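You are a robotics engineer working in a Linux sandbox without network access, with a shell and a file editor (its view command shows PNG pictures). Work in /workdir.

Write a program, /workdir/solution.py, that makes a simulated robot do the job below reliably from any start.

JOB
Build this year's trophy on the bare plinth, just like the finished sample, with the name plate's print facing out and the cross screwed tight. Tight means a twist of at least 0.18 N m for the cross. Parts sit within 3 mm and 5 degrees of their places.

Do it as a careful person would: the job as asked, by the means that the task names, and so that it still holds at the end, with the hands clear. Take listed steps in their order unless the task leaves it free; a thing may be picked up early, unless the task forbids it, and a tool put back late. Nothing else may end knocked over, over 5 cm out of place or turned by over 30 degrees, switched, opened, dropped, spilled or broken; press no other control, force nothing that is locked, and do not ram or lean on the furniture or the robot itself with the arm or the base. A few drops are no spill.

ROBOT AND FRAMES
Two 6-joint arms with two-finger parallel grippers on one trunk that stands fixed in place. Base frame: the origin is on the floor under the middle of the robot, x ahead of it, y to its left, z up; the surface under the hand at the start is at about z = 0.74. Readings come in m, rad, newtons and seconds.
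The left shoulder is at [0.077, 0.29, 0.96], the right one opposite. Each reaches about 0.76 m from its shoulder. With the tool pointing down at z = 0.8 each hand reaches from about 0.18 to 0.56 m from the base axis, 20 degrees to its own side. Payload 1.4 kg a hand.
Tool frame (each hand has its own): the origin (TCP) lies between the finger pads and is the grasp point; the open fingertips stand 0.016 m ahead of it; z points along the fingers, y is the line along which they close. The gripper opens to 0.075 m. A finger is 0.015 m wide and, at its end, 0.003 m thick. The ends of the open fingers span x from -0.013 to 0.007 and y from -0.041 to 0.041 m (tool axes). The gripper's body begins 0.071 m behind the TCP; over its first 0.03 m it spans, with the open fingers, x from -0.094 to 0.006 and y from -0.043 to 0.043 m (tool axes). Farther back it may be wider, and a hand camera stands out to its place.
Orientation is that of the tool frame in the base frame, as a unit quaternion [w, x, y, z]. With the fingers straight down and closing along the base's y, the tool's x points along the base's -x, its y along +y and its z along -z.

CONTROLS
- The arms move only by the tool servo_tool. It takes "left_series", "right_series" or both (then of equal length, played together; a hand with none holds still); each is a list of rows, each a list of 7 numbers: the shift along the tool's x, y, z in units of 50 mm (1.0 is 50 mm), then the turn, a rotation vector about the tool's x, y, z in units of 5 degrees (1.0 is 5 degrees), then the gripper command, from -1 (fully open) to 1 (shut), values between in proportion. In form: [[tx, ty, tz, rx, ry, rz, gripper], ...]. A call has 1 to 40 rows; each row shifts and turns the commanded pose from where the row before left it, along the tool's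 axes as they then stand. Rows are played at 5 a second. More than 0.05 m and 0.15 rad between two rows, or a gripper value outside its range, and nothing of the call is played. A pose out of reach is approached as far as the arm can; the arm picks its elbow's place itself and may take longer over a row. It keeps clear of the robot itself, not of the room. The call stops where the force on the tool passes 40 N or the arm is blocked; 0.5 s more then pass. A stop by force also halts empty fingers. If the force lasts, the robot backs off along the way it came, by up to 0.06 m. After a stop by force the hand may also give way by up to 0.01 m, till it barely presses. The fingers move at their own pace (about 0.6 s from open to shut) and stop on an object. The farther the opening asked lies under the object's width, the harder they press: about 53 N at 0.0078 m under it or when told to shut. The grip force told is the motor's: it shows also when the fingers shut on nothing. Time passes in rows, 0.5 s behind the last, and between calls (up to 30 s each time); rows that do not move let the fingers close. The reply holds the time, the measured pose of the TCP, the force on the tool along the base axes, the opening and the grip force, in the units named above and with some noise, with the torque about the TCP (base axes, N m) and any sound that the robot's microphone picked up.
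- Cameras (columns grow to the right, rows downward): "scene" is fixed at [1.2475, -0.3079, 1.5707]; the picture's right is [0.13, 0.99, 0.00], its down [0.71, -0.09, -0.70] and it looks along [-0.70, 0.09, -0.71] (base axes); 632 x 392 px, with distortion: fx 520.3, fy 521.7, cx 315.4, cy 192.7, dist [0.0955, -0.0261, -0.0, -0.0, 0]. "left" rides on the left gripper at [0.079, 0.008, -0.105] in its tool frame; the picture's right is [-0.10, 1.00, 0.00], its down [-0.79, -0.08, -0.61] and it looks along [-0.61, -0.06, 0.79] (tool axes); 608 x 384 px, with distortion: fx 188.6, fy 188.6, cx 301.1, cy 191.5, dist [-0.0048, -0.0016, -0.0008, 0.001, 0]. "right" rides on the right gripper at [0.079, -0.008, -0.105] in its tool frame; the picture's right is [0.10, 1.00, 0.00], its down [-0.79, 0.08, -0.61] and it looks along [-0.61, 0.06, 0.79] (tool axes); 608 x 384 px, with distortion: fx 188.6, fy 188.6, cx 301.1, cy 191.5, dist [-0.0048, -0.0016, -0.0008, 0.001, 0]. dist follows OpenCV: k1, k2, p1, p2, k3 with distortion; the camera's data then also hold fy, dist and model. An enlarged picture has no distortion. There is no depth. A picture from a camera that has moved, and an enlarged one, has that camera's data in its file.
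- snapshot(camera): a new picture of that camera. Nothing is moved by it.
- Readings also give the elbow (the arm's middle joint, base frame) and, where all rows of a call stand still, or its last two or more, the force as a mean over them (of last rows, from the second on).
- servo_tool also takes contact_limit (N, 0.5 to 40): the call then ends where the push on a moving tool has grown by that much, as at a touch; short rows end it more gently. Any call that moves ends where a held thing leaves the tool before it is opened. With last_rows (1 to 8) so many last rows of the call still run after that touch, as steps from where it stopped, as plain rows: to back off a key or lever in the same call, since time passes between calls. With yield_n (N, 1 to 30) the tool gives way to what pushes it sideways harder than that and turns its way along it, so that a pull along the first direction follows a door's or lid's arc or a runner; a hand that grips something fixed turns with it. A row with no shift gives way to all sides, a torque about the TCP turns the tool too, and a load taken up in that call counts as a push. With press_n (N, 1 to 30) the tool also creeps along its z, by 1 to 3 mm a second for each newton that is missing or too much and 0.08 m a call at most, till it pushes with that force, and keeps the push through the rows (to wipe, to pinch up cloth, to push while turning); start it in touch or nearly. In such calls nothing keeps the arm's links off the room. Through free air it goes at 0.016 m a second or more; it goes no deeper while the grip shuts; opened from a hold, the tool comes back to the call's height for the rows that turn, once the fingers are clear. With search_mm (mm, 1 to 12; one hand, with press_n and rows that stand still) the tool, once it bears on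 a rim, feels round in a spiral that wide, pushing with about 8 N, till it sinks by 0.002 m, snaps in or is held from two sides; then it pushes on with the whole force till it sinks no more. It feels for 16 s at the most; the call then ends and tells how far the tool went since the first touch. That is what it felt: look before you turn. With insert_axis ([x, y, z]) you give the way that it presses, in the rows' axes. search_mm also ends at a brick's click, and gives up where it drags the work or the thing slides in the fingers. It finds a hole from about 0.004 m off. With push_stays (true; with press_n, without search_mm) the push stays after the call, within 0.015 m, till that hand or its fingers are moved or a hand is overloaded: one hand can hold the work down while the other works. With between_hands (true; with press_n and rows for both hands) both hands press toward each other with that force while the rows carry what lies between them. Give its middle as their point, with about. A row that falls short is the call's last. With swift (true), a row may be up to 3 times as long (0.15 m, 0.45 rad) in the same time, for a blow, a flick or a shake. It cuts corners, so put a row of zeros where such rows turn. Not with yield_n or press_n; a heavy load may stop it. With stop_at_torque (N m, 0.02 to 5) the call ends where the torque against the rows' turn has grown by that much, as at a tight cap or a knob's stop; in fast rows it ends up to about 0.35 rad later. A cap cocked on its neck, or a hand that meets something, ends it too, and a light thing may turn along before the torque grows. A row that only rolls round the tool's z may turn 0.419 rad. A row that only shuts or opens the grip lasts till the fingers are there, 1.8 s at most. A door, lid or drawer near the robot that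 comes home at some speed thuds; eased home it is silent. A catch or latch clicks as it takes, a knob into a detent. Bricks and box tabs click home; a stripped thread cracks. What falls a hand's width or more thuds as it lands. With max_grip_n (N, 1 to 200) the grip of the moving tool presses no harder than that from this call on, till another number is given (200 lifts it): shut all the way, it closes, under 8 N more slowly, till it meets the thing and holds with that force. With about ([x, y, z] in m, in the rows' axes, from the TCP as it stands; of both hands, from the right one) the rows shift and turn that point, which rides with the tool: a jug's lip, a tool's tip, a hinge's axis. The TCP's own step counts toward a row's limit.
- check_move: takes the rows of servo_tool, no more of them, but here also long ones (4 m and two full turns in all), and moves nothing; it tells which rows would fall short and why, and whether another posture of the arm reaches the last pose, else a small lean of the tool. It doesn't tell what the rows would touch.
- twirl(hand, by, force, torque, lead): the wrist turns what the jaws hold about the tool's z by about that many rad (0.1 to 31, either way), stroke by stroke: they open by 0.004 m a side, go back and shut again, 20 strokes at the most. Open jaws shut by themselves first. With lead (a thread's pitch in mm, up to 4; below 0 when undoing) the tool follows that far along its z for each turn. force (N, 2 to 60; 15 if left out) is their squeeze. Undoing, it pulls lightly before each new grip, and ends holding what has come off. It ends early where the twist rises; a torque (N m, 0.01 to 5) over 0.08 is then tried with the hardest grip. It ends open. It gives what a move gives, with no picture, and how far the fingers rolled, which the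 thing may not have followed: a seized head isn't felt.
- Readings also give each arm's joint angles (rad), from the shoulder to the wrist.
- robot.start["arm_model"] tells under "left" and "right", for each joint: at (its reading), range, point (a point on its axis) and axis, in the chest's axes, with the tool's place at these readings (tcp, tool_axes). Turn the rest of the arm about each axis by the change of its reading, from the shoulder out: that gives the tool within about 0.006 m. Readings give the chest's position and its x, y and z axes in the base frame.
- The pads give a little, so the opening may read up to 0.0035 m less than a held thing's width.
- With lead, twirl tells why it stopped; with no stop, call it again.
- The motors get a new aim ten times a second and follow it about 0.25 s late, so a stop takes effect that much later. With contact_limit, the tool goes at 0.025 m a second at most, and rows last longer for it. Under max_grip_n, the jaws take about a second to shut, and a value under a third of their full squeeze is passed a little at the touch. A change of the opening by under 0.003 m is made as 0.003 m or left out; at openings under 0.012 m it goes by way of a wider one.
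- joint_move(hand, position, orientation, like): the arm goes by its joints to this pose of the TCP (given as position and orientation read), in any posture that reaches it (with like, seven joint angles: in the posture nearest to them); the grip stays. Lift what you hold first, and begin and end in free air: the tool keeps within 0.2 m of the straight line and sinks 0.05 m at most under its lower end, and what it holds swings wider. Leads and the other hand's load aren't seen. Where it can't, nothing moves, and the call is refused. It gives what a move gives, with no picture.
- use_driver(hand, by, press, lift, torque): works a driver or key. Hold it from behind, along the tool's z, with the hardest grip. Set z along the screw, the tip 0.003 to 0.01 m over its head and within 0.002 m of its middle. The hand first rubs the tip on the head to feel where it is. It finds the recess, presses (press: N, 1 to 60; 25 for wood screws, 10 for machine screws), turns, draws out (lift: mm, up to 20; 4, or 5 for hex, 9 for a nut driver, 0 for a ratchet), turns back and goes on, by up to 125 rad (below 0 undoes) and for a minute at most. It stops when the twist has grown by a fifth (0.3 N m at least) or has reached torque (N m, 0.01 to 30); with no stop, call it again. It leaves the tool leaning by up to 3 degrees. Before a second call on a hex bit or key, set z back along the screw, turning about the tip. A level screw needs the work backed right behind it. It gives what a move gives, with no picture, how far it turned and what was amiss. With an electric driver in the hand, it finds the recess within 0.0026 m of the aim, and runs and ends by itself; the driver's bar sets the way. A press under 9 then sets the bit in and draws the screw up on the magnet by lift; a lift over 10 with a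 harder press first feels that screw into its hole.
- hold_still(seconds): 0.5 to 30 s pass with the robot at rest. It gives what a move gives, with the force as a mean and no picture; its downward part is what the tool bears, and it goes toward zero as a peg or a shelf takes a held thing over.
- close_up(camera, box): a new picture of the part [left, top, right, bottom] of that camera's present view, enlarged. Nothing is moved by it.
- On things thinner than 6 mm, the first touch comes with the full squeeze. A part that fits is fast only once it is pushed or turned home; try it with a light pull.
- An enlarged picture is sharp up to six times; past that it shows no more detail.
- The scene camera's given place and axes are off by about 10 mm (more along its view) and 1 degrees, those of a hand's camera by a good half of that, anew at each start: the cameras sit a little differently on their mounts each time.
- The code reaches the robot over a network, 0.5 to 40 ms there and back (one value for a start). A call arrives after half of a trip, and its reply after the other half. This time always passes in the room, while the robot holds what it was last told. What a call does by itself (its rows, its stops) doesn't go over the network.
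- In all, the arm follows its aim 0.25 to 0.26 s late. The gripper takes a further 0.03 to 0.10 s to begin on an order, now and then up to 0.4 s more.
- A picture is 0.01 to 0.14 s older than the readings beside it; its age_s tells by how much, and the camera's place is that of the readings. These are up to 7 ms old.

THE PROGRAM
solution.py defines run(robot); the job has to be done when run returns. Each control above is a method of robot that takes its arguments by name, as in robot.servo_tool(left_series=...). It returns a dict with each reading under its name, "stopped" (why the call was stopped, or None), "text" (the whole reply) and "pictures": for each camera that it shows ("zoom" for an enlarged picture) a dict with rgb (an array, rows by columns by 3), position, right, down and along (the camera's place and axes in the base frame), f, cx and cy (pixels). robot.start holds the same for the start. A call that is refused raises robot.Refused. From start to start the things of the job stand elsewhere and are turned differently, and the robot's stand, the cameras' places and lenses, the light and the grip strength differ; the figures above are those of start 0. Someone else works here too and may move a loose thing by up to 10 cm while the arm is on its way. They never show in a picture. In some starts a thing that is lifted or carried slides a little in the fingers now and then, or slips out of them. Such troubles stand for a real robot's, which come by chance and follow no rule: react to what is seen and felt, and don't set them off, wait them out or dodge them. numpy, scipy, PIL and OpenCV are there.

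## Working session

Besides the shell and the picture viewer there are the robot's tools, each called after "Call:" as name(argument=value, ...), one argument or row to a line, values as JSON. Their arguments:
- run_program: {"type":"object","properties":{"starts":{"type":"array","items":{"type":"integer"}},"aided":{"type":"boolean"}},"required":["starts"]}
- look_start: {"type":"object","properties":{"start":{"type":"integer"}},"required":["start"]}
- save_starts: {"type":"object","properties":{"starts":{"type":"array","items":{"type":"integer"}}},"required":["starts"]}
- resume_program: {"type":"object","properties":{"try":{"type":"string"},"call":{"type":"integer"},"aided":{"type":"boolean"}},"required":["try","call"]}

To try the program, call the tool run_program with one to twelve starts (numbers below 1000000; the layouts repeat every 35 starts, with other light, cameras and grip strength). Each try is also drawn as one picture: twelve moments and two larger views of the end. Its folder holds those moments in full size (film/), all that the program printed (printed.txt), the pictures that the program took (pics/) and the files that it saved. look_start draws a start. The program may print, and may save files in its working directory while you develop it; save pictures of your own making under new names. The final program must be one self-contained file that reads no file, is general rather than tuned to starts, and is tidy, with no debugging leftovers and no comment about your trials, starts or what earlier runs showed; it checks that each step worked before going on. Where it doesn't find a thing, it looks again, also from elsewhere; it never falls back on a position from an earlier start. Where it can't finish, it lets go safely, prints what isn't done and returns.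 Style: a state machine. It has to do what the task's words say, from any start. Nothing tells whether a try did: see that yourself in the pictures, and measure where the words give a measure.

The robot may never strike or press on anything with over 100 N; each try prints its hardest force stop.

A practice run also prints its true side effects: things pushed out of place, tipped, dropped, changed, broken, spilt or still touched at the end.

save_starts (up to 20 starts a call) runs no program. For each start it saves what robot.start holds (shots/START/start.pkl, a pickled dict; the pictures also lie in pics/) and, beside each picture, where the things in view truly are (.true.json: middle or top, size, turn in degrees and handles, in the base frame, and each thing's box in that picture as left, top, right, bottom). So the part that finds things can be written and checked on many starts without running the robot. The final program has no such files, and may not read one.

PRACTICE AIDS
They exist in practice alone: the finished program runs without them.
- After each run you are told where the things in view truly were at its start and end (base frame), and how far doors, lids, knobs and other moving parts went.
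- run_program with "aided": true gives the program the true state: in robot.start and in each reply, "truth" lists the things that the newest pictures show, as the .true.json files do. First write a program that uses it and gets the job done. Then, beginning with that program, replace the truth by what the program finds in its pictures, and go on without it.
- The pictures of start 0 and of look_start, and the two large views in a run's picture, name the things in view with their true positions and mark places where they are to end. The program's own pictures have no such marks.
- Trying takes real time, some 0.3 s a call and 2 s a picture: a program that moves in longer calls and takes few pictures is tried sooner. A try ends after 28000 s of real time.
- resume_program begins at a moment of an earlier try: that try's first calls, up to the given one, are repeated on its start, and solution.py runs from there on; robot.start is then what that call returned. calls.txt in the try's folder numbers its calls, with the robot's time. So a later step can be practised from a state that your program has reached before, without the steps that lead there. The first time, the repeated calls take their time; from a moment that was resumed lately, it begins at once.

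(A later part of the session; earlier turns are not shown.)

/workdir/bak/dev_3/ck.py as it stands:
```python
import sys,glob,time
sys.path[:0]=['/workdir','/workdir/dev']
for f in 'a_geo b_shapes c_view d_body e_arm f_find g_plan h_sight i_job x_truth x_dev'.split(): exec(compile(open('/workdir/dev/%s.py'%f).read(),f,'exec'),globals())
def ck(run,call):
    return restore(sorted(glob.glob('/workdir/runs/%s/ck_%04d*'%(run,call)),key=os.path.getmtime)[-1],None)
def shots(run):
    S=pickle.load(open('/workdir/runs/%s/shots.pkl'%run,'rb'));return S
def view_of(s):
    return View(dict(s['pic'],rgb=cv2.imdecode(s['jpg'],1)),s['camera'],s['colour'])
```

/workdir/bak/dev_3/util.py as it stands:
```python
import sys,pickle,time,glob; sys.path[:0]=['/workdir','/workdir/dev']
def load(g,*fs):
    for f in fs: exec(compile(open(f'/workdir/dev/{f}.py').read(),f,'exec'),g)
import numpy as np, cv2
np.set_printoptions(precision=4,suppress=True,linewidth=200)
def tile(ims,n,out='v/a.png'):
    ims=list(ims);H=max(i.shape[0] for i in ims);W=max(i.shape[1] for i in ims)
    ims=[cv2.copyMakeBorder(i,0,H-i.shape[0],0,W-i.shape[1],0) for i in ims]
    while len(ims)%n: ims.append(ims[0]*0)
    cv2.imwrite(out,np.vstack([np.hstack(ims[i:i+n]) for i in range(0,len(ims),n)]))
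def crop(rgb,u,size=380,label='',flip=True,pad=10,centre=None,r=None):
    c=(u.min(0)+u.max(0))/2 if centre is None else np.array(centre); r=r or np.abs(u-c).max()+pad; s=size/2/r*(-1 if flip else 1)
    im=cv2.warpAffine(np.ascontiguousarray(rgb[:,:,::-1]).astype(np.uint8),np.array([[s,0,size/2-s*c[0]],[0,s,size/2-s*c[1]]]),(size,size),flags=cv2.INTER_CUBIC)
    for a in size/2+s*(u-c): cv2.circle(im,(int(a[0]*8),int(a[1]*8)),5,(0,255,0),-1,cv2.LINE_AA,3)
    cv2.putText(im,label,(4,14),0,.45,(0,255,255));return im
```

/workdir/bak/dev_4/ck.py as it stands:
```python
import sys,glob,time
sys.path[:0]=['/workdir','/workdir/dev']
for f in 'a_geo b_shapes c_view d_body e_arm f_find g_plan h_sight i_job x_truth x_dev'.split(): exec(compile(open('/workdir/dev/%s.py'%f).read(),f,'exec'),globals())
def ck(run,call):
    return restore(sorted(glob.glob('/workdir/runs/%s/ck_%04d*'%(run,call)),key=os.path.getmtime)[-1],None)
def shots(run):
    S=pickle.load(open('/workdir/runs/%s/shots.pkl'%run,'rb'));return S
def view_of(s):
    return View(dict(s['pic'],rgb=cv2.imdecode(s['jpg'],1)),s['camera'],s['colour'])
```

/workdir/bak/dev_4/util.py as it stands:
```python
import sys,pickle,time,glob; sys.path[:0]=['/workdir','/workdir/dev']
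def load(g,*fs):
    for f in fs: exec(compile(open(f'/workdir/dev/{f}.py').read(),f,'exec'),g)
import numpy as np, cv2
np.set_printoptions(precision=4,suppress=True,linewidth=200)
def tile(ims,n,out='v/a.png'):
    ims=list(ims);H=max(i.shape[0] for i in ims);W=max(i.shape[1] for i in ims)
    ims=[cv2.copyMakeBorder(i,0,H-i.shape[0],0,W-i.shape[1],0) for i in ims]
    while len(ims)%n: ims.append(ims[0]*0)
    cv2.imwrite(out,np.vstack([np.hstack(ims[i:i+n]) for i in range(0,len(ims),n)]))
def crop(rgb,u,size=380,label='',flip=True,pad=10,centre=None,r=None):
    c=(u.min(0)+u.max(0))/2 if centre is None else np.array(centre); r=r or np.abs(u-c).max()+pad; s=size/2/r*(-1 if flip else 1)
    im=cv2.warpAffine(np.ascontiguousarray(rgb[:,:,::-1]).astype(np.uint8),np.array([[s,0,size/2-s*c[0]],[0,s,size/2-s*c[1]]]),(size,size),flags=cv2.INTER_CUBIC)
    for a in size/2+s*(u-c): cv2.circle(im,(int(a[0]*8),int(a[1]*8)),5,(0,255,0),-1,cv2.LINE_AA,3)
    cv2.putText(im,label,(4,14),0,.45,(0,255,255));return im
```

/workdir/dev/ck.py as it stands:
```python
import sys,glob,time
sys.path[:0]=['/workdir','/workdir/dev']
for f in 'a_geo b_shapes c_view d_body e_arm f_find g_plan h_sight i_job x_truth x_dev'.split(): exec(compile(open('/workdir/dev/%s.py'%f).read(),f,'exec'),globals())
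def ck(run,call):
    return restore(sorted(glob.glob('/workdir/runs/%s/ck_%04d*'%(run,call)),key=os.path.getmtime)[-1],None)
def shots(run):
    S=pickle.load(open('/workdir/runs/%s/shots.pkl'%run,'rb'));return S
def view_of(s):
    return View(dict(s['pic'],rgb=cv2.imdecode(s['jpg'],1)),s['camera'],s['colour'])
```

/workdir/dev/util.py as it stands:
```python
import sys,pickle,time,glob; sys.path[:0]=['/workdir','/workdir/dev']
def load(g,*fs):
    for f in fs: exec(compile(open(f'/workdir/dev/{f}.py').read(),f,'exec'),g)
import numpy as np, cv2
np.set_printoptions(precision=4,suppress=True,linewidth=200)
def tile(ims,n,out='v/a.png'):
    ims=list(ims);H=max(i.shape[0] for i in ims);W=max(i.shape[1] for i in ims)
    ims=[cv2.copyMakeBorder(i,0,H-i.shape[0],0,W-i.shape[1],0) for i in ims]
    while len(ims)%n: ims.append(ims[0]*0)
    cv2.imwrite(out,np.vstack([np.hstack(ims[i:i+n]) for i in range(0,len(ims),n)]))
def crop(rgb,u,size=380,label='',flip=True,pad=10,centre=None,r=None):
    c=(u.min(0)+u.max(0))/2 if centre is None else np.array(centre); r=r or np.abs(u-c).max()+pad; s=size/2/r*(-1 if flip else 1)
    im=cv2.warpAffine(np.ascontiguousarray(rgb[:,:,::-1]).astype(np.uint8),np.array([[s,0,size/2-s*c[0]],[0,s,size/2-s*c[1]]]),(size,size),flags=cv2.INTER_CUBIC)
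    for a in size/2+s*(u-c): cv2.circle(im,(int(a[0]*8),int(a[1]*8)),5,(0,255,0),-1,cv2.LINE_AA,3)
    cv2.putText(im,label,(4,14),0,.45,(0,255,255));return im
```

Call:
run_program(
  starts=[29,30,32,33,34,35,36,38,39,44,47,53],
  aided=true,
)

```text
start 29: the program ran to its end; ended at 204 s after 147 calls; force stops 0; side effects: none; picture: runs/045_start29/film.png
truly, at the start (base frame, m): round foot middle [0.407, -0.209, 0.747], turned 3.0 degrees; large ring middle [0.419, 0.069, 0.745], turned -141.0 degrees; cone middle [0.637, 0.189, 0.753], turned 31.0 degrees; medium ring middle [0.358, -0.097, 0.745], turned -48.0 degrees; stem middle [0.544, -0.267, 0.757], turned 7.0 degrees; small ring middle [0.322, 0.092, 0.745], turned -179.0 degrees; collar middle [0.479, 0.185, 0.747], turned 60.0 degrees; neck middle [0.553, -0.448, 0.747], turned -174.0 degrees; crown middle [0.643, -0.04, 0.756], turned -4.0 degrees; name plate middle [0.7, -0.354, 0.76], turned -70.0 degrees; cross middle [0.509, -0.166, 0.748], turned 118.0 degrees; bare plinth middle [0.52, -0.06, 0.84], turned -90.0 degrees
truly, at the end (base frame, m): round foot middle [0.407, -0.209, 0.747], turned 3.0 degrees; large ring middle [0.419, 0.069, 0.745], turned -141.0 degrees; cone middle [0.637, 0.189, 0.753], turned 31.0 degrees; medium ring middle [0.358, -0.097, 0.745], turned -48.0 degrees; stem middle [0.544, -0.267, 0.757], turned 7.0 degrees; small ring middle [0.322, 0.092, 0.745], turned -179.0 degrees; collar middle [0.479, 0.185, 0.747], turned 60.0 degrees; neck middle [0.553, -0.448, 0.747], turned -174.0 degrees; crown middle [0.643, -0.04, 0.756], turned -4.0 degrees; name plate middle [0.61, -0.336, 0.741], turned -170.0 degrees; cross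 middle [0.509, -0.166, 0.748], turned 118.0 degrees; plate holder middle [0.7, -0.354, 0.746], turned -70.0 degrees; bare plinth middle [0.52, -0.06, 0.84], turned -90.0 degrees; finished trophy middle [0.853, -0.047, 0.857], turned -98.0 degrees; pencil middle [0.873, -0.544, 0.829], turned -29.0 degrees; pen middle [0.876, -0.575, 0.815], turned 29.0 degrees
DROP u 0.68 from [ 0.72 -0.34  0.78] -> {'name': 'name plate', 'centre': [0.61, -0.336, 0.741], 'size': [0.07, 0.003, 0.034], 'yaw': -170.0, 'tilt': 90, 'foot_top_z': [0.74, 0.743]} None
real time 190

start 30: the program ran to its end; ended at 216 s after 165 calls; force stops 0; side effects: none; picture: runs/045_start30/film.png
truly, at the start (base frame, m): round foot middle [0.254, -0.247, 0.747], turned -75.0 degrees; large ring middle [0.485, -0.118, 0.745], turned 46.0 degrees; cone middle [0.27, -0.002, 0.753], turned 150.0 degrees; medium ring middle [0.367, -0.187, 0.745], turned 166.0 degrees; stem middle [0.563, -0.103, 0.757], turned 115.0 degrees; small ring middle [0.517, 0.294, 0.745], turned -173.0 degrees; collar middle [0.386, 0.371, 0.747], turned -58.0 degrees; neck middle [0.546, -0.021, 0.747], turned 45.0 degrees; crown middle [0.256, 0.188, 0.756], turned -104.0 degrees; name plate middle [0.601, -0.235, 0.76], turned -91.0 degrees; cross middle [0.303, -0.072, 0.748], turned 173.0 degrees; bare plinth middle [0.42, 0.04, 0.84], turned -90.0 degrees; finished trophy middle [0.594, 0.132, 0.857], turned -77.0 degrees; plate holder middle [0.601, -0.235, 0.746], turned -91.0 degrees; sample sign middle [0.652, 0.33, 0.76], turned -90.0 degrees
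truly, at the end (base frame, m): round foot middle [0.254, -0.247, 0.747], turned -75.0 degrees; large ring middle [0.485, -0.118, 0.745], turned 46.0 degrees; cone middle [0.27, -0.002, 0.753], turned 150.0 degrees; medium ring middle [0.367, -0.187, 0.745], turned 166.0 degrees; stem middle [0.563, -0.103, 0.757], turned 115.0 degrees; small ring middle [0.517, 0.294, 0.745], turned -173.0 degrees; collar middle [0.386, 0.371, 0.747], turned -58.0 degrees; neck middle [0.546, -0.021, 0.747], turned 45.0 degrees; crown middle [0.256, 0.188, 0.756], turned -104.0 degrees; name plate middle [0.441, 0.2, 0.757], turned -91.0 degrees; cross middle [0.303, -0.072, 0.748], turned 173.0 degrees; bare plinth middle [0.42, 0.04, 0.84], turned -90.0 degrees; finished trophy middle [0.594, 0.132, 0.857], turned -77.0 degrees; sample sign middle [0.652, 0.33, 0.76], turned -90.0 degrees
DROP u 0.94 from [ 0.59 -0.25  0.78] -> {'name': 'name plate', 'centre': [0.441, 0.2, 0.757], 'size': [0.07, 0.003, 0.034], 'yaw': -91.0, 'tilt': 0, 'foot_top_z': [0.74, 0.774]} None
real time 199

start 32: the program ran to its end; ended at 195 s after 151 calls; force stops 0; side effects: none; picture: runs/045_start32/film.png
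truly, at the start (base frame, m): round foot middle [0.402, -0.218, 0.747], turned 129.0 degrees; large ring middle [0.37, -0.121, 0.745], turned -139.0 degrees; cone middle [0.39, 0.239, 0.753], turned -124.0 degrees; medium ring middle [0.491, -0.198, 0.745], turned -143.0 degrees; stem middle [0.297, -0.361, 0.757], turned 76.0 degrees; small ring middle [0.462, 0.162, 0.745], turned -133.0 degrees; collar middle [0.518, 0.115, 0.747], turned -25.0 degrees; neck middle [0.611, -0.068, 0.747], turned -112.0 degrees; crown middle [0.521, 0.197, 0.756], turned 33.0 degrees; name plate middle [0.58, -0.336, 0.76], turned -85.0 degrees; cross middle [0.331, -0.026, 0.748], turned -130.0 degrees; bare plinth middle [0.47, -0.01, 0.84], turned -90.0 degrees; plate holder middle [0.58, -0.336, 0.746], turned -85.0 degrees
truly, at the end (base frame, m): round foot middle [0.402, -0.218, 0.747], turned 129.0 degrees; large ring middle [0.37, -0.121, 0.745], turned -139.0 degrees; cone middle [0.39, 0.239, 0.753], turned -124.0 degrees; medium ring middle [0.491, -0.198, 0.745], turned -143.0 degrees; stem middle [0.297, -0.361, 0.757], turned 76.0 degrees; small ring middle [0.462, 0.162, 0.745], turned -133.0 degrees; collar middle [0.518, 0.115, 0.747], turned -25.0 degrees; neck middle [0.611, -0.068, 0.747], turned -112.0 degrees; crown middle [0.521, 0.197, 0.756], turned 33.0 degrees; name plate middle [0.628, -0.326, 0.741], turned -92.0 degrees; cross middle [0.331, -0.026, 0.748], turned -130.0 degrees; plate holder middle [0.58, -0.336, 0.746], turned -85.0 degrees; bare plinth middle [0.47, -0.01, 0.84], turned -90.0 degrees; pencil middle [0.823, -0.494, 0.829], turned -29.0 degrees; pen middle [0.826, -0.525, 0.815], turned 29.0 degrees; marker pen middle [0.853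, -0.493, 0.811], turned 17.0 degrees
DROP u 0.25 from [ 0.6  -0.33  0.78] -> {'name': 'name plate', 'centre': [0.628, -0.326, 0.741], 'size': [0.07, 0.003, 0.034], 'yaw': -92.0, 'tilt': 90, 'foot_top_z': [0.74, 0.743]} None
real time 188

start 33: the program ran to its end; ended at 179 s after 131 calls; force stops 0; side effects: none; picture: runs/045_start33/film.png
truly, at the start (base frame, m): round foot middle [0.397, -0.152, 0.747], turned 106.0 degrees; large ring middle [0.393, 0.479, 0.745], turned -104.0 degrees; cone middle [0.36, 0.105, 0.753], turned 134.0 degrees; medium ring middle [0.362, 0.279, 0.745], turned -76.0 degrees; stem middle [0.569, 0.134, 0.757], turned 22.0 degrees; small ring middle [0.294, 0.232, 0.745], turned 141.0 degrees; collar middle [0.511, 0.26, 0.747], turned 115.0 degrees; neck middle [0.681, -0.072, 0.747], turned 151.0 degrees; crown middle [0.511, 0.343, 0.756], turned -67.0 degrees; name plate middle [0.507, -0.113, 0.76], turned -79.0 degrees; cross middle [0.389, -0.026, 0.748], turned 121.0 degrees; bare plinth middle [0.47, 0.09, 0.84], turned -90.0 degrees; plate holder middle [0.507, -0.113, 0.746], turned -79.0 degrees
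truly, at the end (base frame, m): round foot middle [0.397, -0.152, 0.747], turned 106.0 degrees; large ring middle [0.393, 0.479, 0.745], turned -104.0 degrees; cone middle [0.36, 0.105, 0.753], turned 134.0 degrees; medium ring middle [0.362, 0.279, 0.745], turned -76.0 degrees; stem middle [0.569, 0.134, 0.757], turned 22.0 degrees; small ring middle [0.294, 0.232, 0.745], turned 141.0 degrees; collar middle [0.511, 0.26, 0.747], turned 115.0 degrees; neck middle [0.681, -0.072, 0.747], turned 151.0 degrees; crown middle [0.511, 0.343, 0.756], turned -67.0 degrees; name plate middle [0.456, -0.005, 0.741], turned 153.0 degrees; cross middle [0.389, -0.026, 0.748], turned 121.0 degrees; bare plinth middle [0.47, 0.09, 0.84], turned -90.0 degrees; plate holder middle [0.507, -0.113, 0.746], turned -79.0 degrees
DROP u 0.63 from [ 0.51 -0.11  0.79] -> {'name': 'name plate', 'centre': [0.456, -0.005, 0.741], 'size': [0.07, 0.003, 0.034], 'yaw': 153.0, 'tilt': 90, 'foot_top_z': [0.74, 0.743]} {'name': 'plate holder', 'centre': [0.507, -0.113, 0.746], 'size': [0.09, 0.036, 0.012], 'yaw': -79.0, 'tilt': 0, 'foot_top_z': [0.74, 0.752]}
real time 167

start 34: the program ran to its end; ended at 207 s after 153 calls; force stops 0; side effects: none; picture: runs/045_start34/film.png
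truly, at the start (base frame, m): round foot middle [0.265, -0.218, 0.747], turned 121.0 degrees; large ring middle [0.355, 0.223, 0.745], turned -14.0 degrees; cone middle [0.338, 0.131, 0.753], turned -74.0 degrees; medium ring middle [0.68, -0.347, 0.745], turned -17.0 degrees; stem middle [0.616, -0.199, 0.757], turned 118.0 degrees; small ring middle [0.394, 0.008, 0.745], turned 133.0 degrees; collar middle [0.461, -0.001, 0.747], turned 38.0 degrees; neck middle [0.44, -0.329, 0.747], turned -19.0 degrees; crown middle [0.454, -0.268, 0.756], turned -147.0 degrees; name plate middle [0.413, -0.442, 0.76], turned -80.0 degrees; cross middle [0.297, -0.394, 0.748], turned 161.0 degrees; bare plinth middle [0.42, -0.11, 0.84], turned -90.0 degrees; plate holder middle [0.413, -0.442, 0.746], turned -80.0 degrees; finished trophy middle [0.652, -0.07, 0.857], turned -65.0 degrees
truly, at the end (base frame, m): round foot middle [0.265, -0.218, 0.747], turned 121.0 degrees; large ring middle [0.355, 0.223, 0.745], turned -14.0 degrees; cone middle [0.338, 0.131, 0.753], turned -74.0 degrees; medium ring middle [0.68, -0.347, 0.745], turned -17.0 degrees; stem middle [0.616, -0.199, 0.757], turned 118.0 degrees; small ring middle [0.394, 0.008, 0.745], turned 133.0 degrees; collar middle [0.461, -0.001, 0.747], turned 38.0 degrees; neck middle [0.438, -0.33, 0.747], turned -22.0 degrees; crown middle [0.485, -0.244, 0.756], turned -150.0 degrees; name plate middle [0.43, -0.277, 0.741], turned -34.0 degrees; cross middle [0.297, -0.394, 0.748], turned 161.0 degrees; plate holder middle [0.413, -0.442, 0.746], turned -80.0 degrees; bare plinth middle [0.42, -0.11, 0.84], turned -90.0 degrees; finished trophy middle [0.652, -0.07, 0.857], turned -65.0 degrees
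DROP u 0.87 from [ 0.41 -0.46  0.79] -> {'name': 'name plate', 'centre': [0.43, -0.277, 0.741], 'size': [0.07, 0.003, 0.034], 'yaw': -34.0, 'tilt': 90, 'foot_top_z': [0.74, 0.743]} {'name': 'plate holder', 'centre': [0.413, -0.442, 0.746], 'size': [0.09, 0.036, 0.012], 'yaw': -80.0, 'tilt': 0, 'foot_top_z': [0.74, 0.752]}
real time 192

start 35: the program ran to its end; ended at 226 s after 163 calls; force stops 0; side effects: none; picture: runs/045_start35/film.png
truly, at the start (base frame, m): round foot middle [0.448, -0.371, 0.747], turned 161.0 degrees; large ring middle [0.664, 0.072, 0.745], turned 93.0 degrees; cone middle [0.407, 0.161, 0.753], turned 31.0 degrees; medium ring middle [0.462, -0.129, 0.745], turned 49.0 degrees; stem middle [0.577, -0.161, 0.757], turned 103.0 degrees; small ring middle [0.506, 0.206, 0.745], turned 122.0 degrees; collar middle [0.516, 0.111, 0.747], turned -33.0 degrees; neck middle [0.677, 0.006, 0.747], turned 152.0 degrees; crown middle [0.401, 0.229, 0.756], turned -101.0 degrees; name plate middle [0.57, -0.271, 0.76], turned -93.0 degrees; cross middle [0.34, 0.019, 0.748], turned 64.0 degrees; bare plinth middle [0.52, -0.01, 0.84], turned -90.0 degrees; plate holder middle [0.57, -0.271, 0.746], turned -93.0 degrees
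truly, at the end (base frame, m): round foot middle [0.448, -0.371, 0.747], turned 161.0 degrees; large ring middle [0.664, 0.072, 0.745], turned 93.0 degrees; cone middle [0.407, 0.161, 0.753], turned 31.0 degrees; medium ring middle [0.46, -0.133, 0.745], turned 53.0 degrees; stem middle [0.577, -0.161, 0.757], turned 103.0 degrees; small ring middle [0.506, 0.206, 0.745], turned 122.0 degrees; collar middle [0.516, 0.111, 0.747], turned -33.0 degrees; neck middle [0.677, 0.006, 0.747], turned 152.0 degrees; crown middle [0.401, 0.229, 0.756], turned -101.0 degrees; name plate middle [0.47, -0.086, 0.762], turned -120.0 degrees; cross middle [0.34, 0.019, 0.748], turned 64.0 degrees; plate holder middle [0.57, -0.271, 0.746], turned -93.0 degrees
DROP u 0.88 from [ 0.57 -0.29  0.79] -> {'name': 'name plate', 'centre': [0.47, -0.086, 0.762], 'size': [0.07, 0.003, 0.034], 'yaw': -120.0, 'tilt': 77, 'foot_top_z': [0.74, 0.784]} {'name': 'plate holder', 'centre': [0.57, -0.271, 0.746], 'size': [0.09, 0.036, 0.012], 'yaw': -93.0, 'tilt': 0, 'foot_top_z': [0.74, 0.752]}
real time 206

start 36: the program ran to its end; ended at 193 s after 147 calls; force stops 0; side effects: none; picture: runs/045_start36/film.png
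truly, at the start (base frame, m): round foot middle [0.336, -0.229, 0.747], turned 10.0 degrees; large ring middle [0.239, -0.11, 0.745], turned -56.0 degrees; cone middle [0.274, 0.227, 0.753], turned 137.0 degrees; medium ring middle [0.553, -0.033, 0.745], turned 83.0 degrees; stem middle [0.251, 0.116, 0.757], turned 72.0 degrees; small ring middle [0.399, 0.208, 0.745], turned -176.0 degrees; collar middle [0.532, 0.142, 0.747], turned 3.0 degrees; neck middle [0.449, -0.253, 0.747], turned -14.0 degrees; crown middle [0.468, 0.121, 0.756], turned 98.0 degrees; name plate middle [0.534, -0.293, 0.76], turned -98.0 degrees; cross middle [0.262, -0.228, 0.748], turned 128.0 degrees; bare plinth middle [0.37, -0.01, 0.84], turned -90.0 degrees; plate holder middle [0.534, -0.293, 0.746], turned -98.0 degrees; sample sign middle [0.602, 0.28, 0.76], turned -90.0 degrees; finished trophy middle [0.676, 0.053, 0.857], turned -122.0 degrees
truly, at the end (base frame, m): round foot middle [0.336, -0.229, 0.747], turned 10.0 degrees; large ring middle [0.239, -0.11, 0.745], turned -56.0 degrees; cone middle [0.274, 0.227, 0.753], turned 137.0 degrees; medium ring middle [0.553, -0.033, 0.745], turned 83.0 degrees; stem middle [0.251, 0.116, 0.757], turned 72.0 degrees; small ring middle [0.399, 0.208, 0.745], turned -176.0 degrees; collar middle [0.532, 0.142, 0.747], turned 3.0 degrees; neck middle [0.449, -0.253, 0.747], turned -14.0 degrees; crown middle [0.468, 0.121, 0.756], turned 98.0 degrees; name plate middle [0.497, -0.108, 0.741], turned -89.0 degrees; cross middle [0.262, -0.228, 0.748], turned 128.0 degrees; plate holder middle [0.533, -0.293, 0.746], turned -98.0 degrees; bare plinth middle [0.37, -0.01, 0.84], turned -90.0 degrees; finished trophy middle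 [0.676, 0.053, 0.857], turned -122.0 degrees; pencil middle [0.723, -0.494, 0.829], turned -29.0 degrees; marker pen middle [0.753, -0.493, 0.811], turned 17.0 degrees
DROP u 0.75 from [ 0.53 -0.3   0.79] -> {'name': 'name plate', 'centre': [0.497, -0.108, 0.741], 'size': [0.07, 0.003, 0.034], 'yaw': -89.0, 'tilt': 90, 'foot_top_z': [0.74, 0.743]} {'name': 'plate holder', 'centre': [0.533, -0.293, 0.746], 'size': [0.09, 0.036, 0.012], 'yaw': -98.0, 'tilt': 0, 'foot_top_z': [0.74, 0.752]}
real time 189

start 38: the program ran to its end; ended at 192 s after 143 calls; force stops 0; side effects: none; picture: runs/045_start38/film.png
truly, at the start (base frame, m): round foot middle [0.679, -0.369, 0.747], turned -142.0 degrees; large ring middle [0.3, -0.337, 0.745], turned 138.0 degrees; cone middle [0.543, 0.169, 0.753], turned 39.0 degrees; medium ring middle [0.305, -0.269, 0.745], turned -83.0 degrees; stem middle [0.429, -0.418, 0.757], turned -99.0 degrees; small ring middle [0.248, -0.052, 0.745], turned -149.0 degrees; collar middle [0.546, -0.146, 0.747], turned -91.0 degrees; neck middle [0.506, -0.304, 0.747], turned 35.0 degrees; crown middle [0.332, 0.046, 0.756], turned -146.0 degrees; name plate middle [0.486, -0.44, 0.76], turned -93.0 degrees; cross middle [0.433, -0.246, 0.748], turned -143.0 degrees; bare plinth middle [0.42, -0.11, 0.84], turned -90.0 degrees; plate holder middle [0.486, -0.44, 0.746], turned -93.0 degrees; finished trophy middle [0.668, -0.036, 0.857], turned -93.0 degrees
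truly, at the end (base frame, m): round foot middle [0.679, -0.369, 0.747], turned -142.0 degrees; large ring middle [0.3, -0.337, 0.745], turned 138.0 degrees; cone middle [0.543, 0.169, 0.753], turned 39.0 degrees; medium ring middle [0.305, -0.269, 0.745], turned -83.0 degrees; stem middle [0.429, -0.418, 0.757], turned -99.0 degrees; small ring middle [0.248, -0.052, 0.745], turned -149.0 degrees; collar middle [0.546, -0.146, 0.747], turned -91.0 degrees; neck middle [0.506, -0.304, 0.747], turned 35.0 degrees; crown middle [0.332, 0.046, 0.756], turned -146.0 degrees; name plate middle [0.477, -0.425, 0.753], turned -101.0 degrees; cross middle [0.433, -0.246, 0.748], turned -143.0 degrees; plate holder middle [0.486, -0.44, 0.746], turned -93.0 degrees; bare plinth middle [0.42, -0.11, 0.84], turned -90.0 degrees; pencil middle [0.773, -0.594, 0.829], turned -29.0 degrees; pen middle [0.776, -0.625, 0.815], turned 29.0 degrees; marker pen middle [0.803, -0.593, 0.811], turned 17.0 degrees
DROP u 0.88 from [ 0.49 -0.44  0.79] -> {'name': 'name plate', 'centre': [0.477, -0.425, 0.753], 'size': [0.07, 0.003, 0.034], 'yaw': -101.0, 'tilt': 90, 'foot_top_z': [0.752, 0.755]} {'name': 'plate holder', 'centre': [0.486, -0.44, 0.746], 'size': [0.09, 0.036, 0.012], 'yaw': -93.0, 'tilt': 0, 'foot_top_z': [0.74, 0.752]}
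real time 183

start 39: the program ran to its end; ended at 191 s after 148 calls; force stops 0; side effects: none; picture: runs/045_start39/film.png
truly, at the start (base frame, m): round foot middle [0.396, -0.16, 0.747], turned -97.0 degrees; large ring middle [0.274, 0.271, 0.745], turned 164.0 degrees; cone middle [0.3, 0.424, 0.753], turned 37.0 degrees; medium ring middle [0.301, -0.154, 0.745], turned 4.0 degrees; stem middle [0.526, 0.097, 0.757], turned -148.0 degrees; small ring middle [0.397, 0.203, 0.745], turned 39.0 degrees; collar middle [0.541, 0.364, 0.747], turned -100.0 degrees; neck middle [0.52, -0.005, 0.747], turned 110.0 degrees; crown middle [0.242, 0.127, 0.756], turned -50.0 degrees; name plate middle [0.536, -0.242, 0.76], turned -68.0 degrees; cross middle [0.609, 0.044, 0.748], turned 62.0 degrees; bare plinth middle [0.42, 0.09, 0.84], turned -90.0 degrees; finished trophy middle [0.581, 0.211, 0.857], turned -105.0 degrees; plate holder middle [0.536, -0.242, 0.746], turned -68.0 degrees; sample sign middle [0.653, 0.38, 0.76], turned -90.0 degrees
truly, at the end (base frame, m): round foot middle [0.396, -0.16, 0.747], turned -97.0 degrees; large ring middle [0.274, 0.271, 0.745], turned 164.0 degrees; cone middle [0.3, 0.424, 0.753], turned 37.0 degrees; medium ring middle [0.301, -0.154, 0.745], turned 4.0 degrees; stem middle [0.526, 0.097, 0.757], turned -148.0 degrees; small ring middle [0.397, 0.203, 0.745], turned 39.0 degrees; collar middle [0.541, 0.364, 0.747], turned -100.0 degrees; neck middle [0.52, -0.005, 0.747], turned 110.0 degrees; crown middle [0.242, 0.127, 0.756], turned -50.0 degrees; name plate middle [0.53, -0.249, 0.769], turned -69.0 degrees; cross middle [0.609, 0.044, 0.748], turned 62.0 degrees; plate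 holder middle [0.536, -0.242, 0.746], turned -68.0 degrees; pencil middle [0.773, -0.394, 0.829], turned -29.0 degrees; pen middle [0.776, -0.425, 0.815], turned 29.0 degrees; marker pen middle [0.803, -0.393, 0.811], turned 17.0 degrees; pen pot middle [0.8, -0.41, 0.789], turned -90.0 degrees
DROP u 0.29 from [ 0.53 -0.24  0.79] -> {'name': 'name plate', 'centre': [0.53, -0.249, 0.769], 'size': [0.07, 0.003, 0.034], 'yaw': -69.0, 'tilt': 0, 'foot_top_z': [0.752, 0.786]} {'name': 'plate holder', 'centre': [0.536, -0.242, 0.746], 'size': [0.09, 0.036, 0.012], 'yaw': -68.0, 'tilt': 0, 'foot_top_z': [0.74, 0.752]}
real time 173

start 44: the program ran to its end; ended at 184 s after 137 calls; force stops 0; side effects: none; picture: runs/045_start44/film.png
truly, at the start (base frame, m): round foot middle [0.42, -0.374, 0.747], turned 60.0 degrees; large ring middle [0.394, 0.187, 0.745], turned 98.0 degrees; cone middle [0.635, 0.214, 0.753], turned -137.0 degrees; medium ring middle [0.452, -0.216, 0.745], turned 100.0 degrees; stem middle [0.565, -0.32, 0.757], turned -58.0 degrees; small ring middle [0.497, 0.18, 0.745], turned 136.0 degrees; collar middle [0.419, 0.028, 0.747], turned -165.0 degrees; neck middle [0.718, -0.257, 0.747], turned -28.0 degrees; crown middle [0.608, 0.284, 0.756], turned 14.0 degrees; name plate middle [0.551, -0.194, 0.76], turned -99.0 degrees; cross middle [0.554, -0.401, 0.748], turned 165.0 degrees; plate holder middle [0.551, -0.194, 0.746], turned -99.0 degrees; bare plinth middle [0.57, -0.01, 0.84], turned -90.0 degrees
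truly, at the end (base frame, m): round foot middle [0.42, -0.374, 0.747], turned 60.0 degrees; large ring middle [0.394, 0.187, 0.745], turned 98.0 degrees; cone middle [0.635, 0.214, 0.753], turned -137.0 degrees; medium ring middle [0.452, -0.216, 0.745], turned 100.0 degrees; stem middle [0.565, -0.32, 0.757], turned -58.0 degrees; small ring middle [0.497, 0.18, 0.745], turned 136.0 degrees; collar middle [0.419, 0.028, 0.747], turned -165.0 degrees; neck middle [0.718, -0.257, 0.747], turned -28.0 degrees; crown middle [0.608, 0.284, 0.756], turned 14.0 degrees; name plate middle [0.546, -0.194, 0.769], turned -100.0 degrees; cross middle [0.554, -0.401, 0.748], turned 165.0 degrees; plate holder middle [0.552, -0.194, 0.746], turned -99.0 degrees; bare plinth middle [0.57, -0.01, 0.84], turned -90.0 degrees
DROP u 0.41 from [ 0.55 -0.2   0.78] -> {'name': 'name plate', 'centre': [0.546, -0.194, 0.769], 'size': [0.07, 0.003, 0.034], 'yaw': -100.0, 'tilt': 0, 'foot_top_z': [0.752, 0.786]} {'name': 'plate holder', 'centre': [0.552, -0.194, 0.746], 'size': [0.09, 0.036, 0.012], 'yaw': -99.0, 'tilt': 0, 'foot_top_z': [0.74, 0.752]}
real time 170

start 47: the program ran to its end; ended at 201 s after 162 calls; force stops 0; side effects: none; picture: runs/045_start47/film.png
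truly, at the start (base frame, m): round foot middle [0.328, -0.244, 0.747], turned 104.0 degrees; large ring middle [0.431, -0.047, 0.745], turned 84.0 degrees; cone middle [0.303, 0.209, 0.753], turned -66.0 degrees; medium ring middle [0.366, -0.141, 0.745], turned -37.0 degrees; stem middle [0.56, -0.151, 0.757], turned -152.0 degrees; small ring middle [0.298, 0.135, 0.745], turned -9.0 degrees; collar middle [0.391, 0.263, 0.747], turned 57.0 degrees; neck middle [0.262, -0.153, 0.747], turned -3.0 degrees; crown middle [0.52, 0.343, 0.756], turned -102.0 degrees; name plate middle [0.434, -0.234, 0.76], turned -80.0 degrees; cross middle [0.58, -0.065, 0.748], turned -155.0 degrees; plate holder middle [0.434, -0.234, 0.746], turned -80.0 degrees; bare plinth middle [0.47, 0.09, 0.84], turned -90.0 degrees; finished trophy middle [0.672, 0.215, 0.857], turned -66.0 degrees
truly, at the end (base frame, m): round foot middle [0.328, -0.244, 0.747], turned 104.0 degrees; large ring middle [0.431, -0.047, 0.745], turned 84.0 degrees; cone middle [0.303, 0.209, 0.753], turned -66.0 degrees; medium ring middle [0.366, -0.141, 0.745], turned -37.0 degrees; stem middle [0.56, -0.151, 0.757], turned -152.0 degrees; small ring middle [0.298, 0.135, 0.745], turned -9.0 degrees; collar middle [0.391, 0.263, 0.747], turned 57.0 degrees; neck middle [0.262, -0.153, 0.747], turned -3.0 degrees; crown middle [0.52, 0.343, 0.756], turned -102.0 degrees; name plate middle [0.4, -0.237, 0.747], turned -81.0 degrees; cross middle [0.58, -0.065, 0.748], turned -155.0 degrees; plate holder middle [0.434, -0.233, 0.746], turned -81.0 degrees; bare plinth middle [0.47, 0.09, 0.84], turned -90.0 degrees
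DROP u 0.34 from [ 0.42 -0.25  0.79] -> {'name': 'name plate', 'centre': [0.4, -0.237, 0.747], 'size': [0.07, 0.003, 0.034], 'yaw': -81.0, 'tilt': 111, 'foot_top_z': [0.74, 0.755]} {'name': 'plate holder', 'centre': [0.434, -0.233, 0.746], 'size': [0.09, 0.036, 0.012], 'yaw': -81.0, 'tilt': 0, 'foot_top_z': [0.74, 0.752]}
real time 179

start 53: the program ran to its end; ended at 199 s after 158 calls; force stops 0; side effects: none; picture: runs/045_start53/film.png
truly, at the start (base frame, m): round foot middle [0.589, -0.28, 0.747], turned -117.0 degrees; large ring middle [0.395, -0.032, 0.745], turned 92.0 degrees; cone middle [0.444, 0.12, 0.753], turned 65.0 degrees; medium ring middle [0.475, -0.22, 0.745], turned -11.0 degrees; stem middle [0.684, -0.254, 0.757], turned 80.0 degrees; small ring middle [0.371, 0.027, 0.745], turned 153.0 degrees; collar middle [0.514, 0.164, 0.747], turned 65.0 degrees; neck middle [0.328, -0.026, 0.747], turned 88.0 degrees; crown middle [0.589, 0.022, 0.756], turned -54.0 degrees; name plate middle [0.544, -0.466, 0.76], turned -58.0 degrees; cross middle [0.367, -0.466, 0.748], turned -13.0 degrees; plate holder middle [0.544, -0.466, 0.746], turned -58.0 degrees
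truly, at the end (base frame, m): round foot middle [0.589, -0.28, 0.747], turned -117.0 degrees; large ring middle [0.395, -0.032, 0.745], turned 92.0 degrees; cone middle [0.444, 0.12, 0.753], turned 65.0 degrees; medium ring middle [0.475, -0.22, 0.745], turned -11.0 degrees; stem middle [0.684, -0.254, 0.757], turned 80.0 degrees; small ring middle [0.371, 0.027, 0.745], turned 153.0 degrees; collar middle [0.514, 0.164, 0.747], turned 65.0 degrees; neck middle [0.328, -0.026, 0.747], turned 88.0 degrees; crown middle [0.589, 0.022, 0.756], turned -54.0 degrees; name plate middle [0.544, -0.464, 0.764], turned -58.0 degrees; cross middle [0.367, -0.466, 0.748], turned -13.0 degrees; plate holder middle [0.544, -0.465, 0.746], turned -58.0 degrees; bare plinth middle [0.52, -0.11, 0.84], turned -90.0 degrees; pencil middle [0.873, -0.594, 0.829], turned -29.0 degrees; pen middle [0.876, -0.625, 0.815], turned 29.0 degrees; marker pen middle [0.903, -0.593, 0.811], turned 17.0 degrees
DROP u 0.22 from [ 0.52 -0.47  0.79] -> {'name': 'name plate', 'centre': [0.544, -0.464, 0.764], 'size': [0.07, 0.003, 0.034], 'yaw': -58.0, 'tilt': 8, 'foot_top_z': [0.743, 0.786]} {'name': 'plate holder', 'centre': [0.544, -0.465, 0.746], 'size': [0.09, 0.036, 0.012], 'yaw': -58.0, 'tilt': 0, 'foot_top_z': [0.74, 0.752]}
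real time 193
```

```bash
cd /workdir; cat > dev/t58.py <<'E'
from ck import *
from util import tile
ims=[]
for s in sys.argv[1:]:
    S=shots('045_start'+s)
    C=[x for x in S if x['notes']==[] and x['call']>0][-10:]
    last=S[-10:]
    for i in (1,5,9):
        im=cv2.imdecode(last[i]['jpg'],1)[::-1,::-1,::-1]
        im=cv2.resize(im,None,fx=.68,fy=.68,interpolation=cv2.INTER_AREA).copy();cv2.putText(im,s,(4,14),0,.5,(0,255,255));ims.append(im)
print(ims[0].shape);tile(ims,3)
E
OMP_NUM_THREADS=1 python3 dev/t58.py 29 35 38 39 47 53
```

```text
(261, 413, 3)
```

View /workdir/v/a.png

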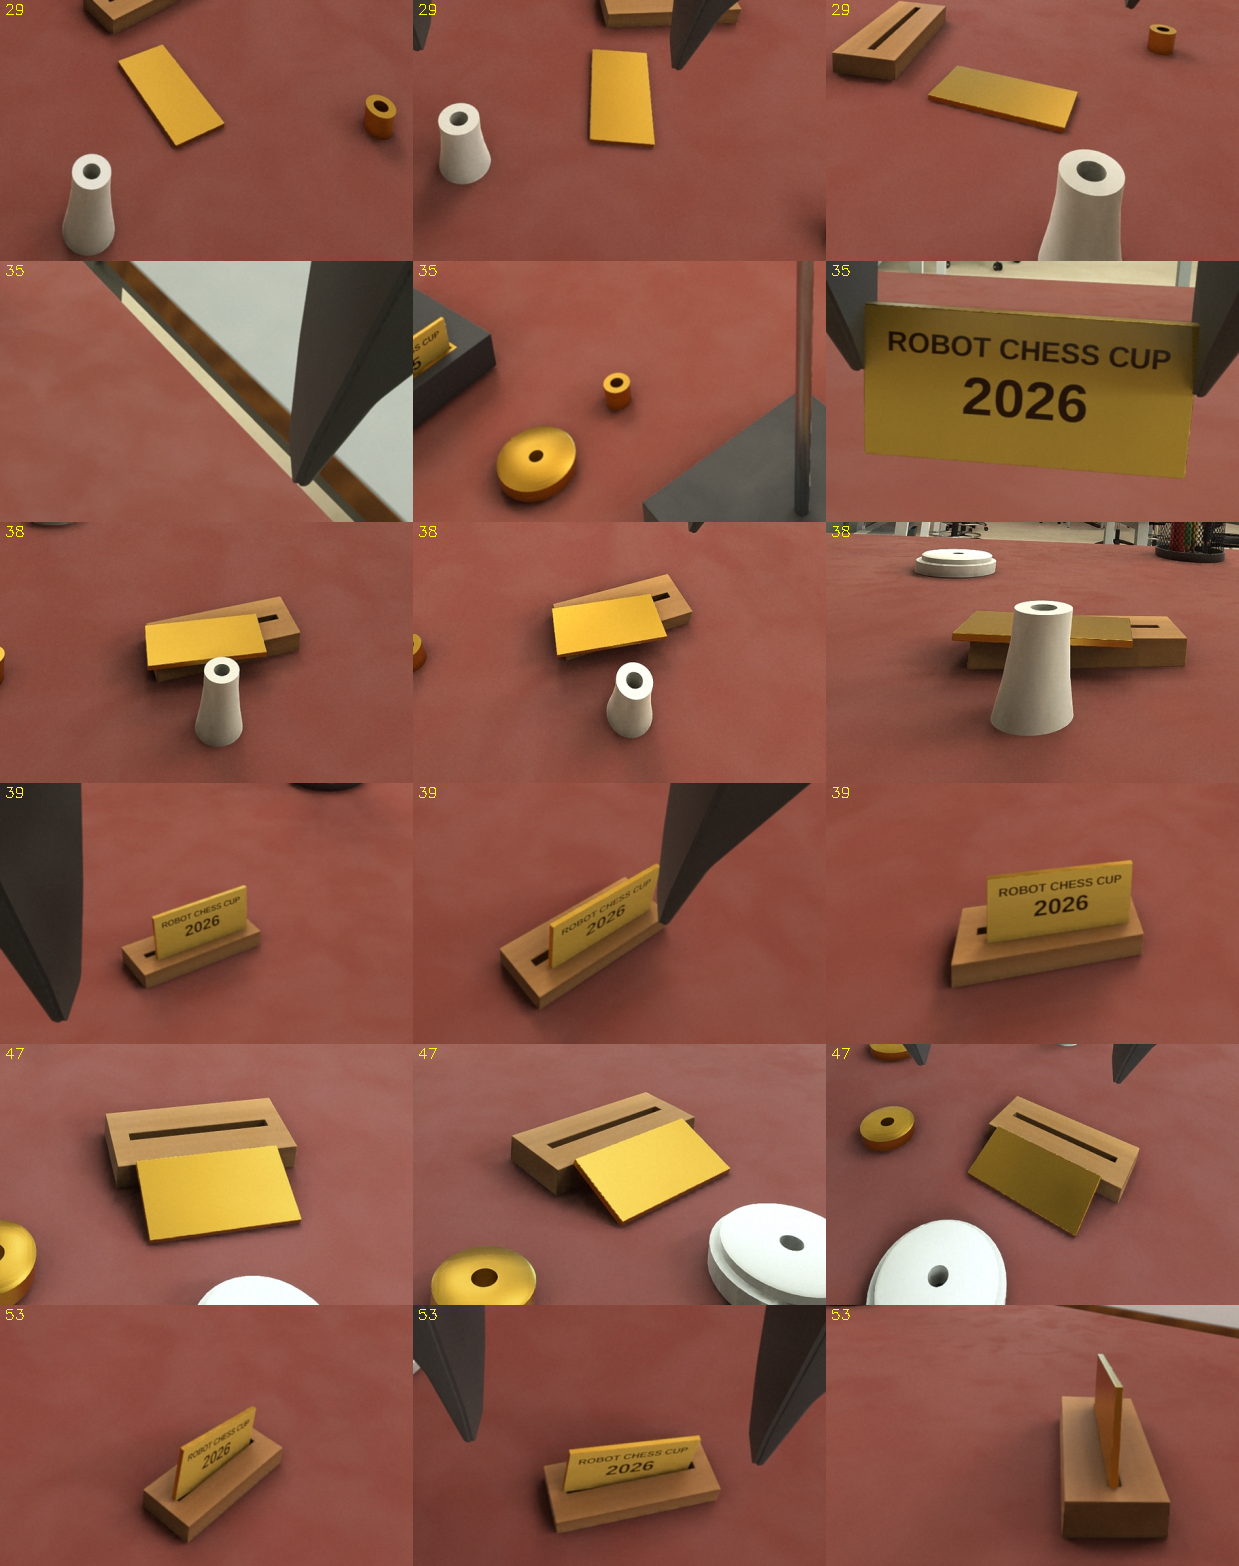

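```bash
cd /workdir
cat > dev/t59.py <<'E'
from ck import *
from util import tile
ims=[]
for s,i in (('38',1),('39',5),('47',5),('47',9),('53',5),('32',5),('44',1),('44',9),('33',3)):
    x=shots('045_start'+s)[-10:][i];v=view_of(x)
    logs=np.log(cv2.GaussianBlur(v.rgb,(0,0),.9)+6);b=-(logs[...,2]-logs[...,1]-v.table_colour[1])
    im=cv2.applyColorMap(np.uint8(np.clip(np.floor(b*10)/12,0,1)*255),cv2.COLORMAP_TURBO)[::-1,::-1]
    im=cv2.resize(im,None,fx=.6,fy=.6,interpolation=cv2.INTER_AREA).copy();cv2.putText(im,s,(4,14),0,.5,(255,255,255));ims.append(im)
bar=cv2.applyColorMap(np.uint8(np.repeat(np.arange(13)/12*255,25)[None].repeat(12,0)),cv2.COLORMAP_TURBO);ims[0][-12:,:325]=bar
tile(ims,3)
E
OMP_NUM_THREADS=1 python3 dev/t59.py; grep -h -A3 -e "== VERIFY" -e "== INSPECT" runs/044*/log.txt | grep measure | awk '{n=$3; if(NF>0){for(i=3;i<=NF;i++) if($i ~ /^[0-9]/){print n,$i,$(i+1);break}}}' | sort -k3 -n | head -14
```

```text
name 0.39 0.22
name 0.39 0.22
name 0.44 0.32
cross 0.70 0.60
neck 0.81 0.76
neck 0.80 0.77
neck 0.82 0.77
neck 0.82 0.77
neck 0.83 0.77
neck 0.85 0.78
name 0.60 0.79
name 0.76 0.79
name 0.59 0.80
neck 0.81 0.80
```

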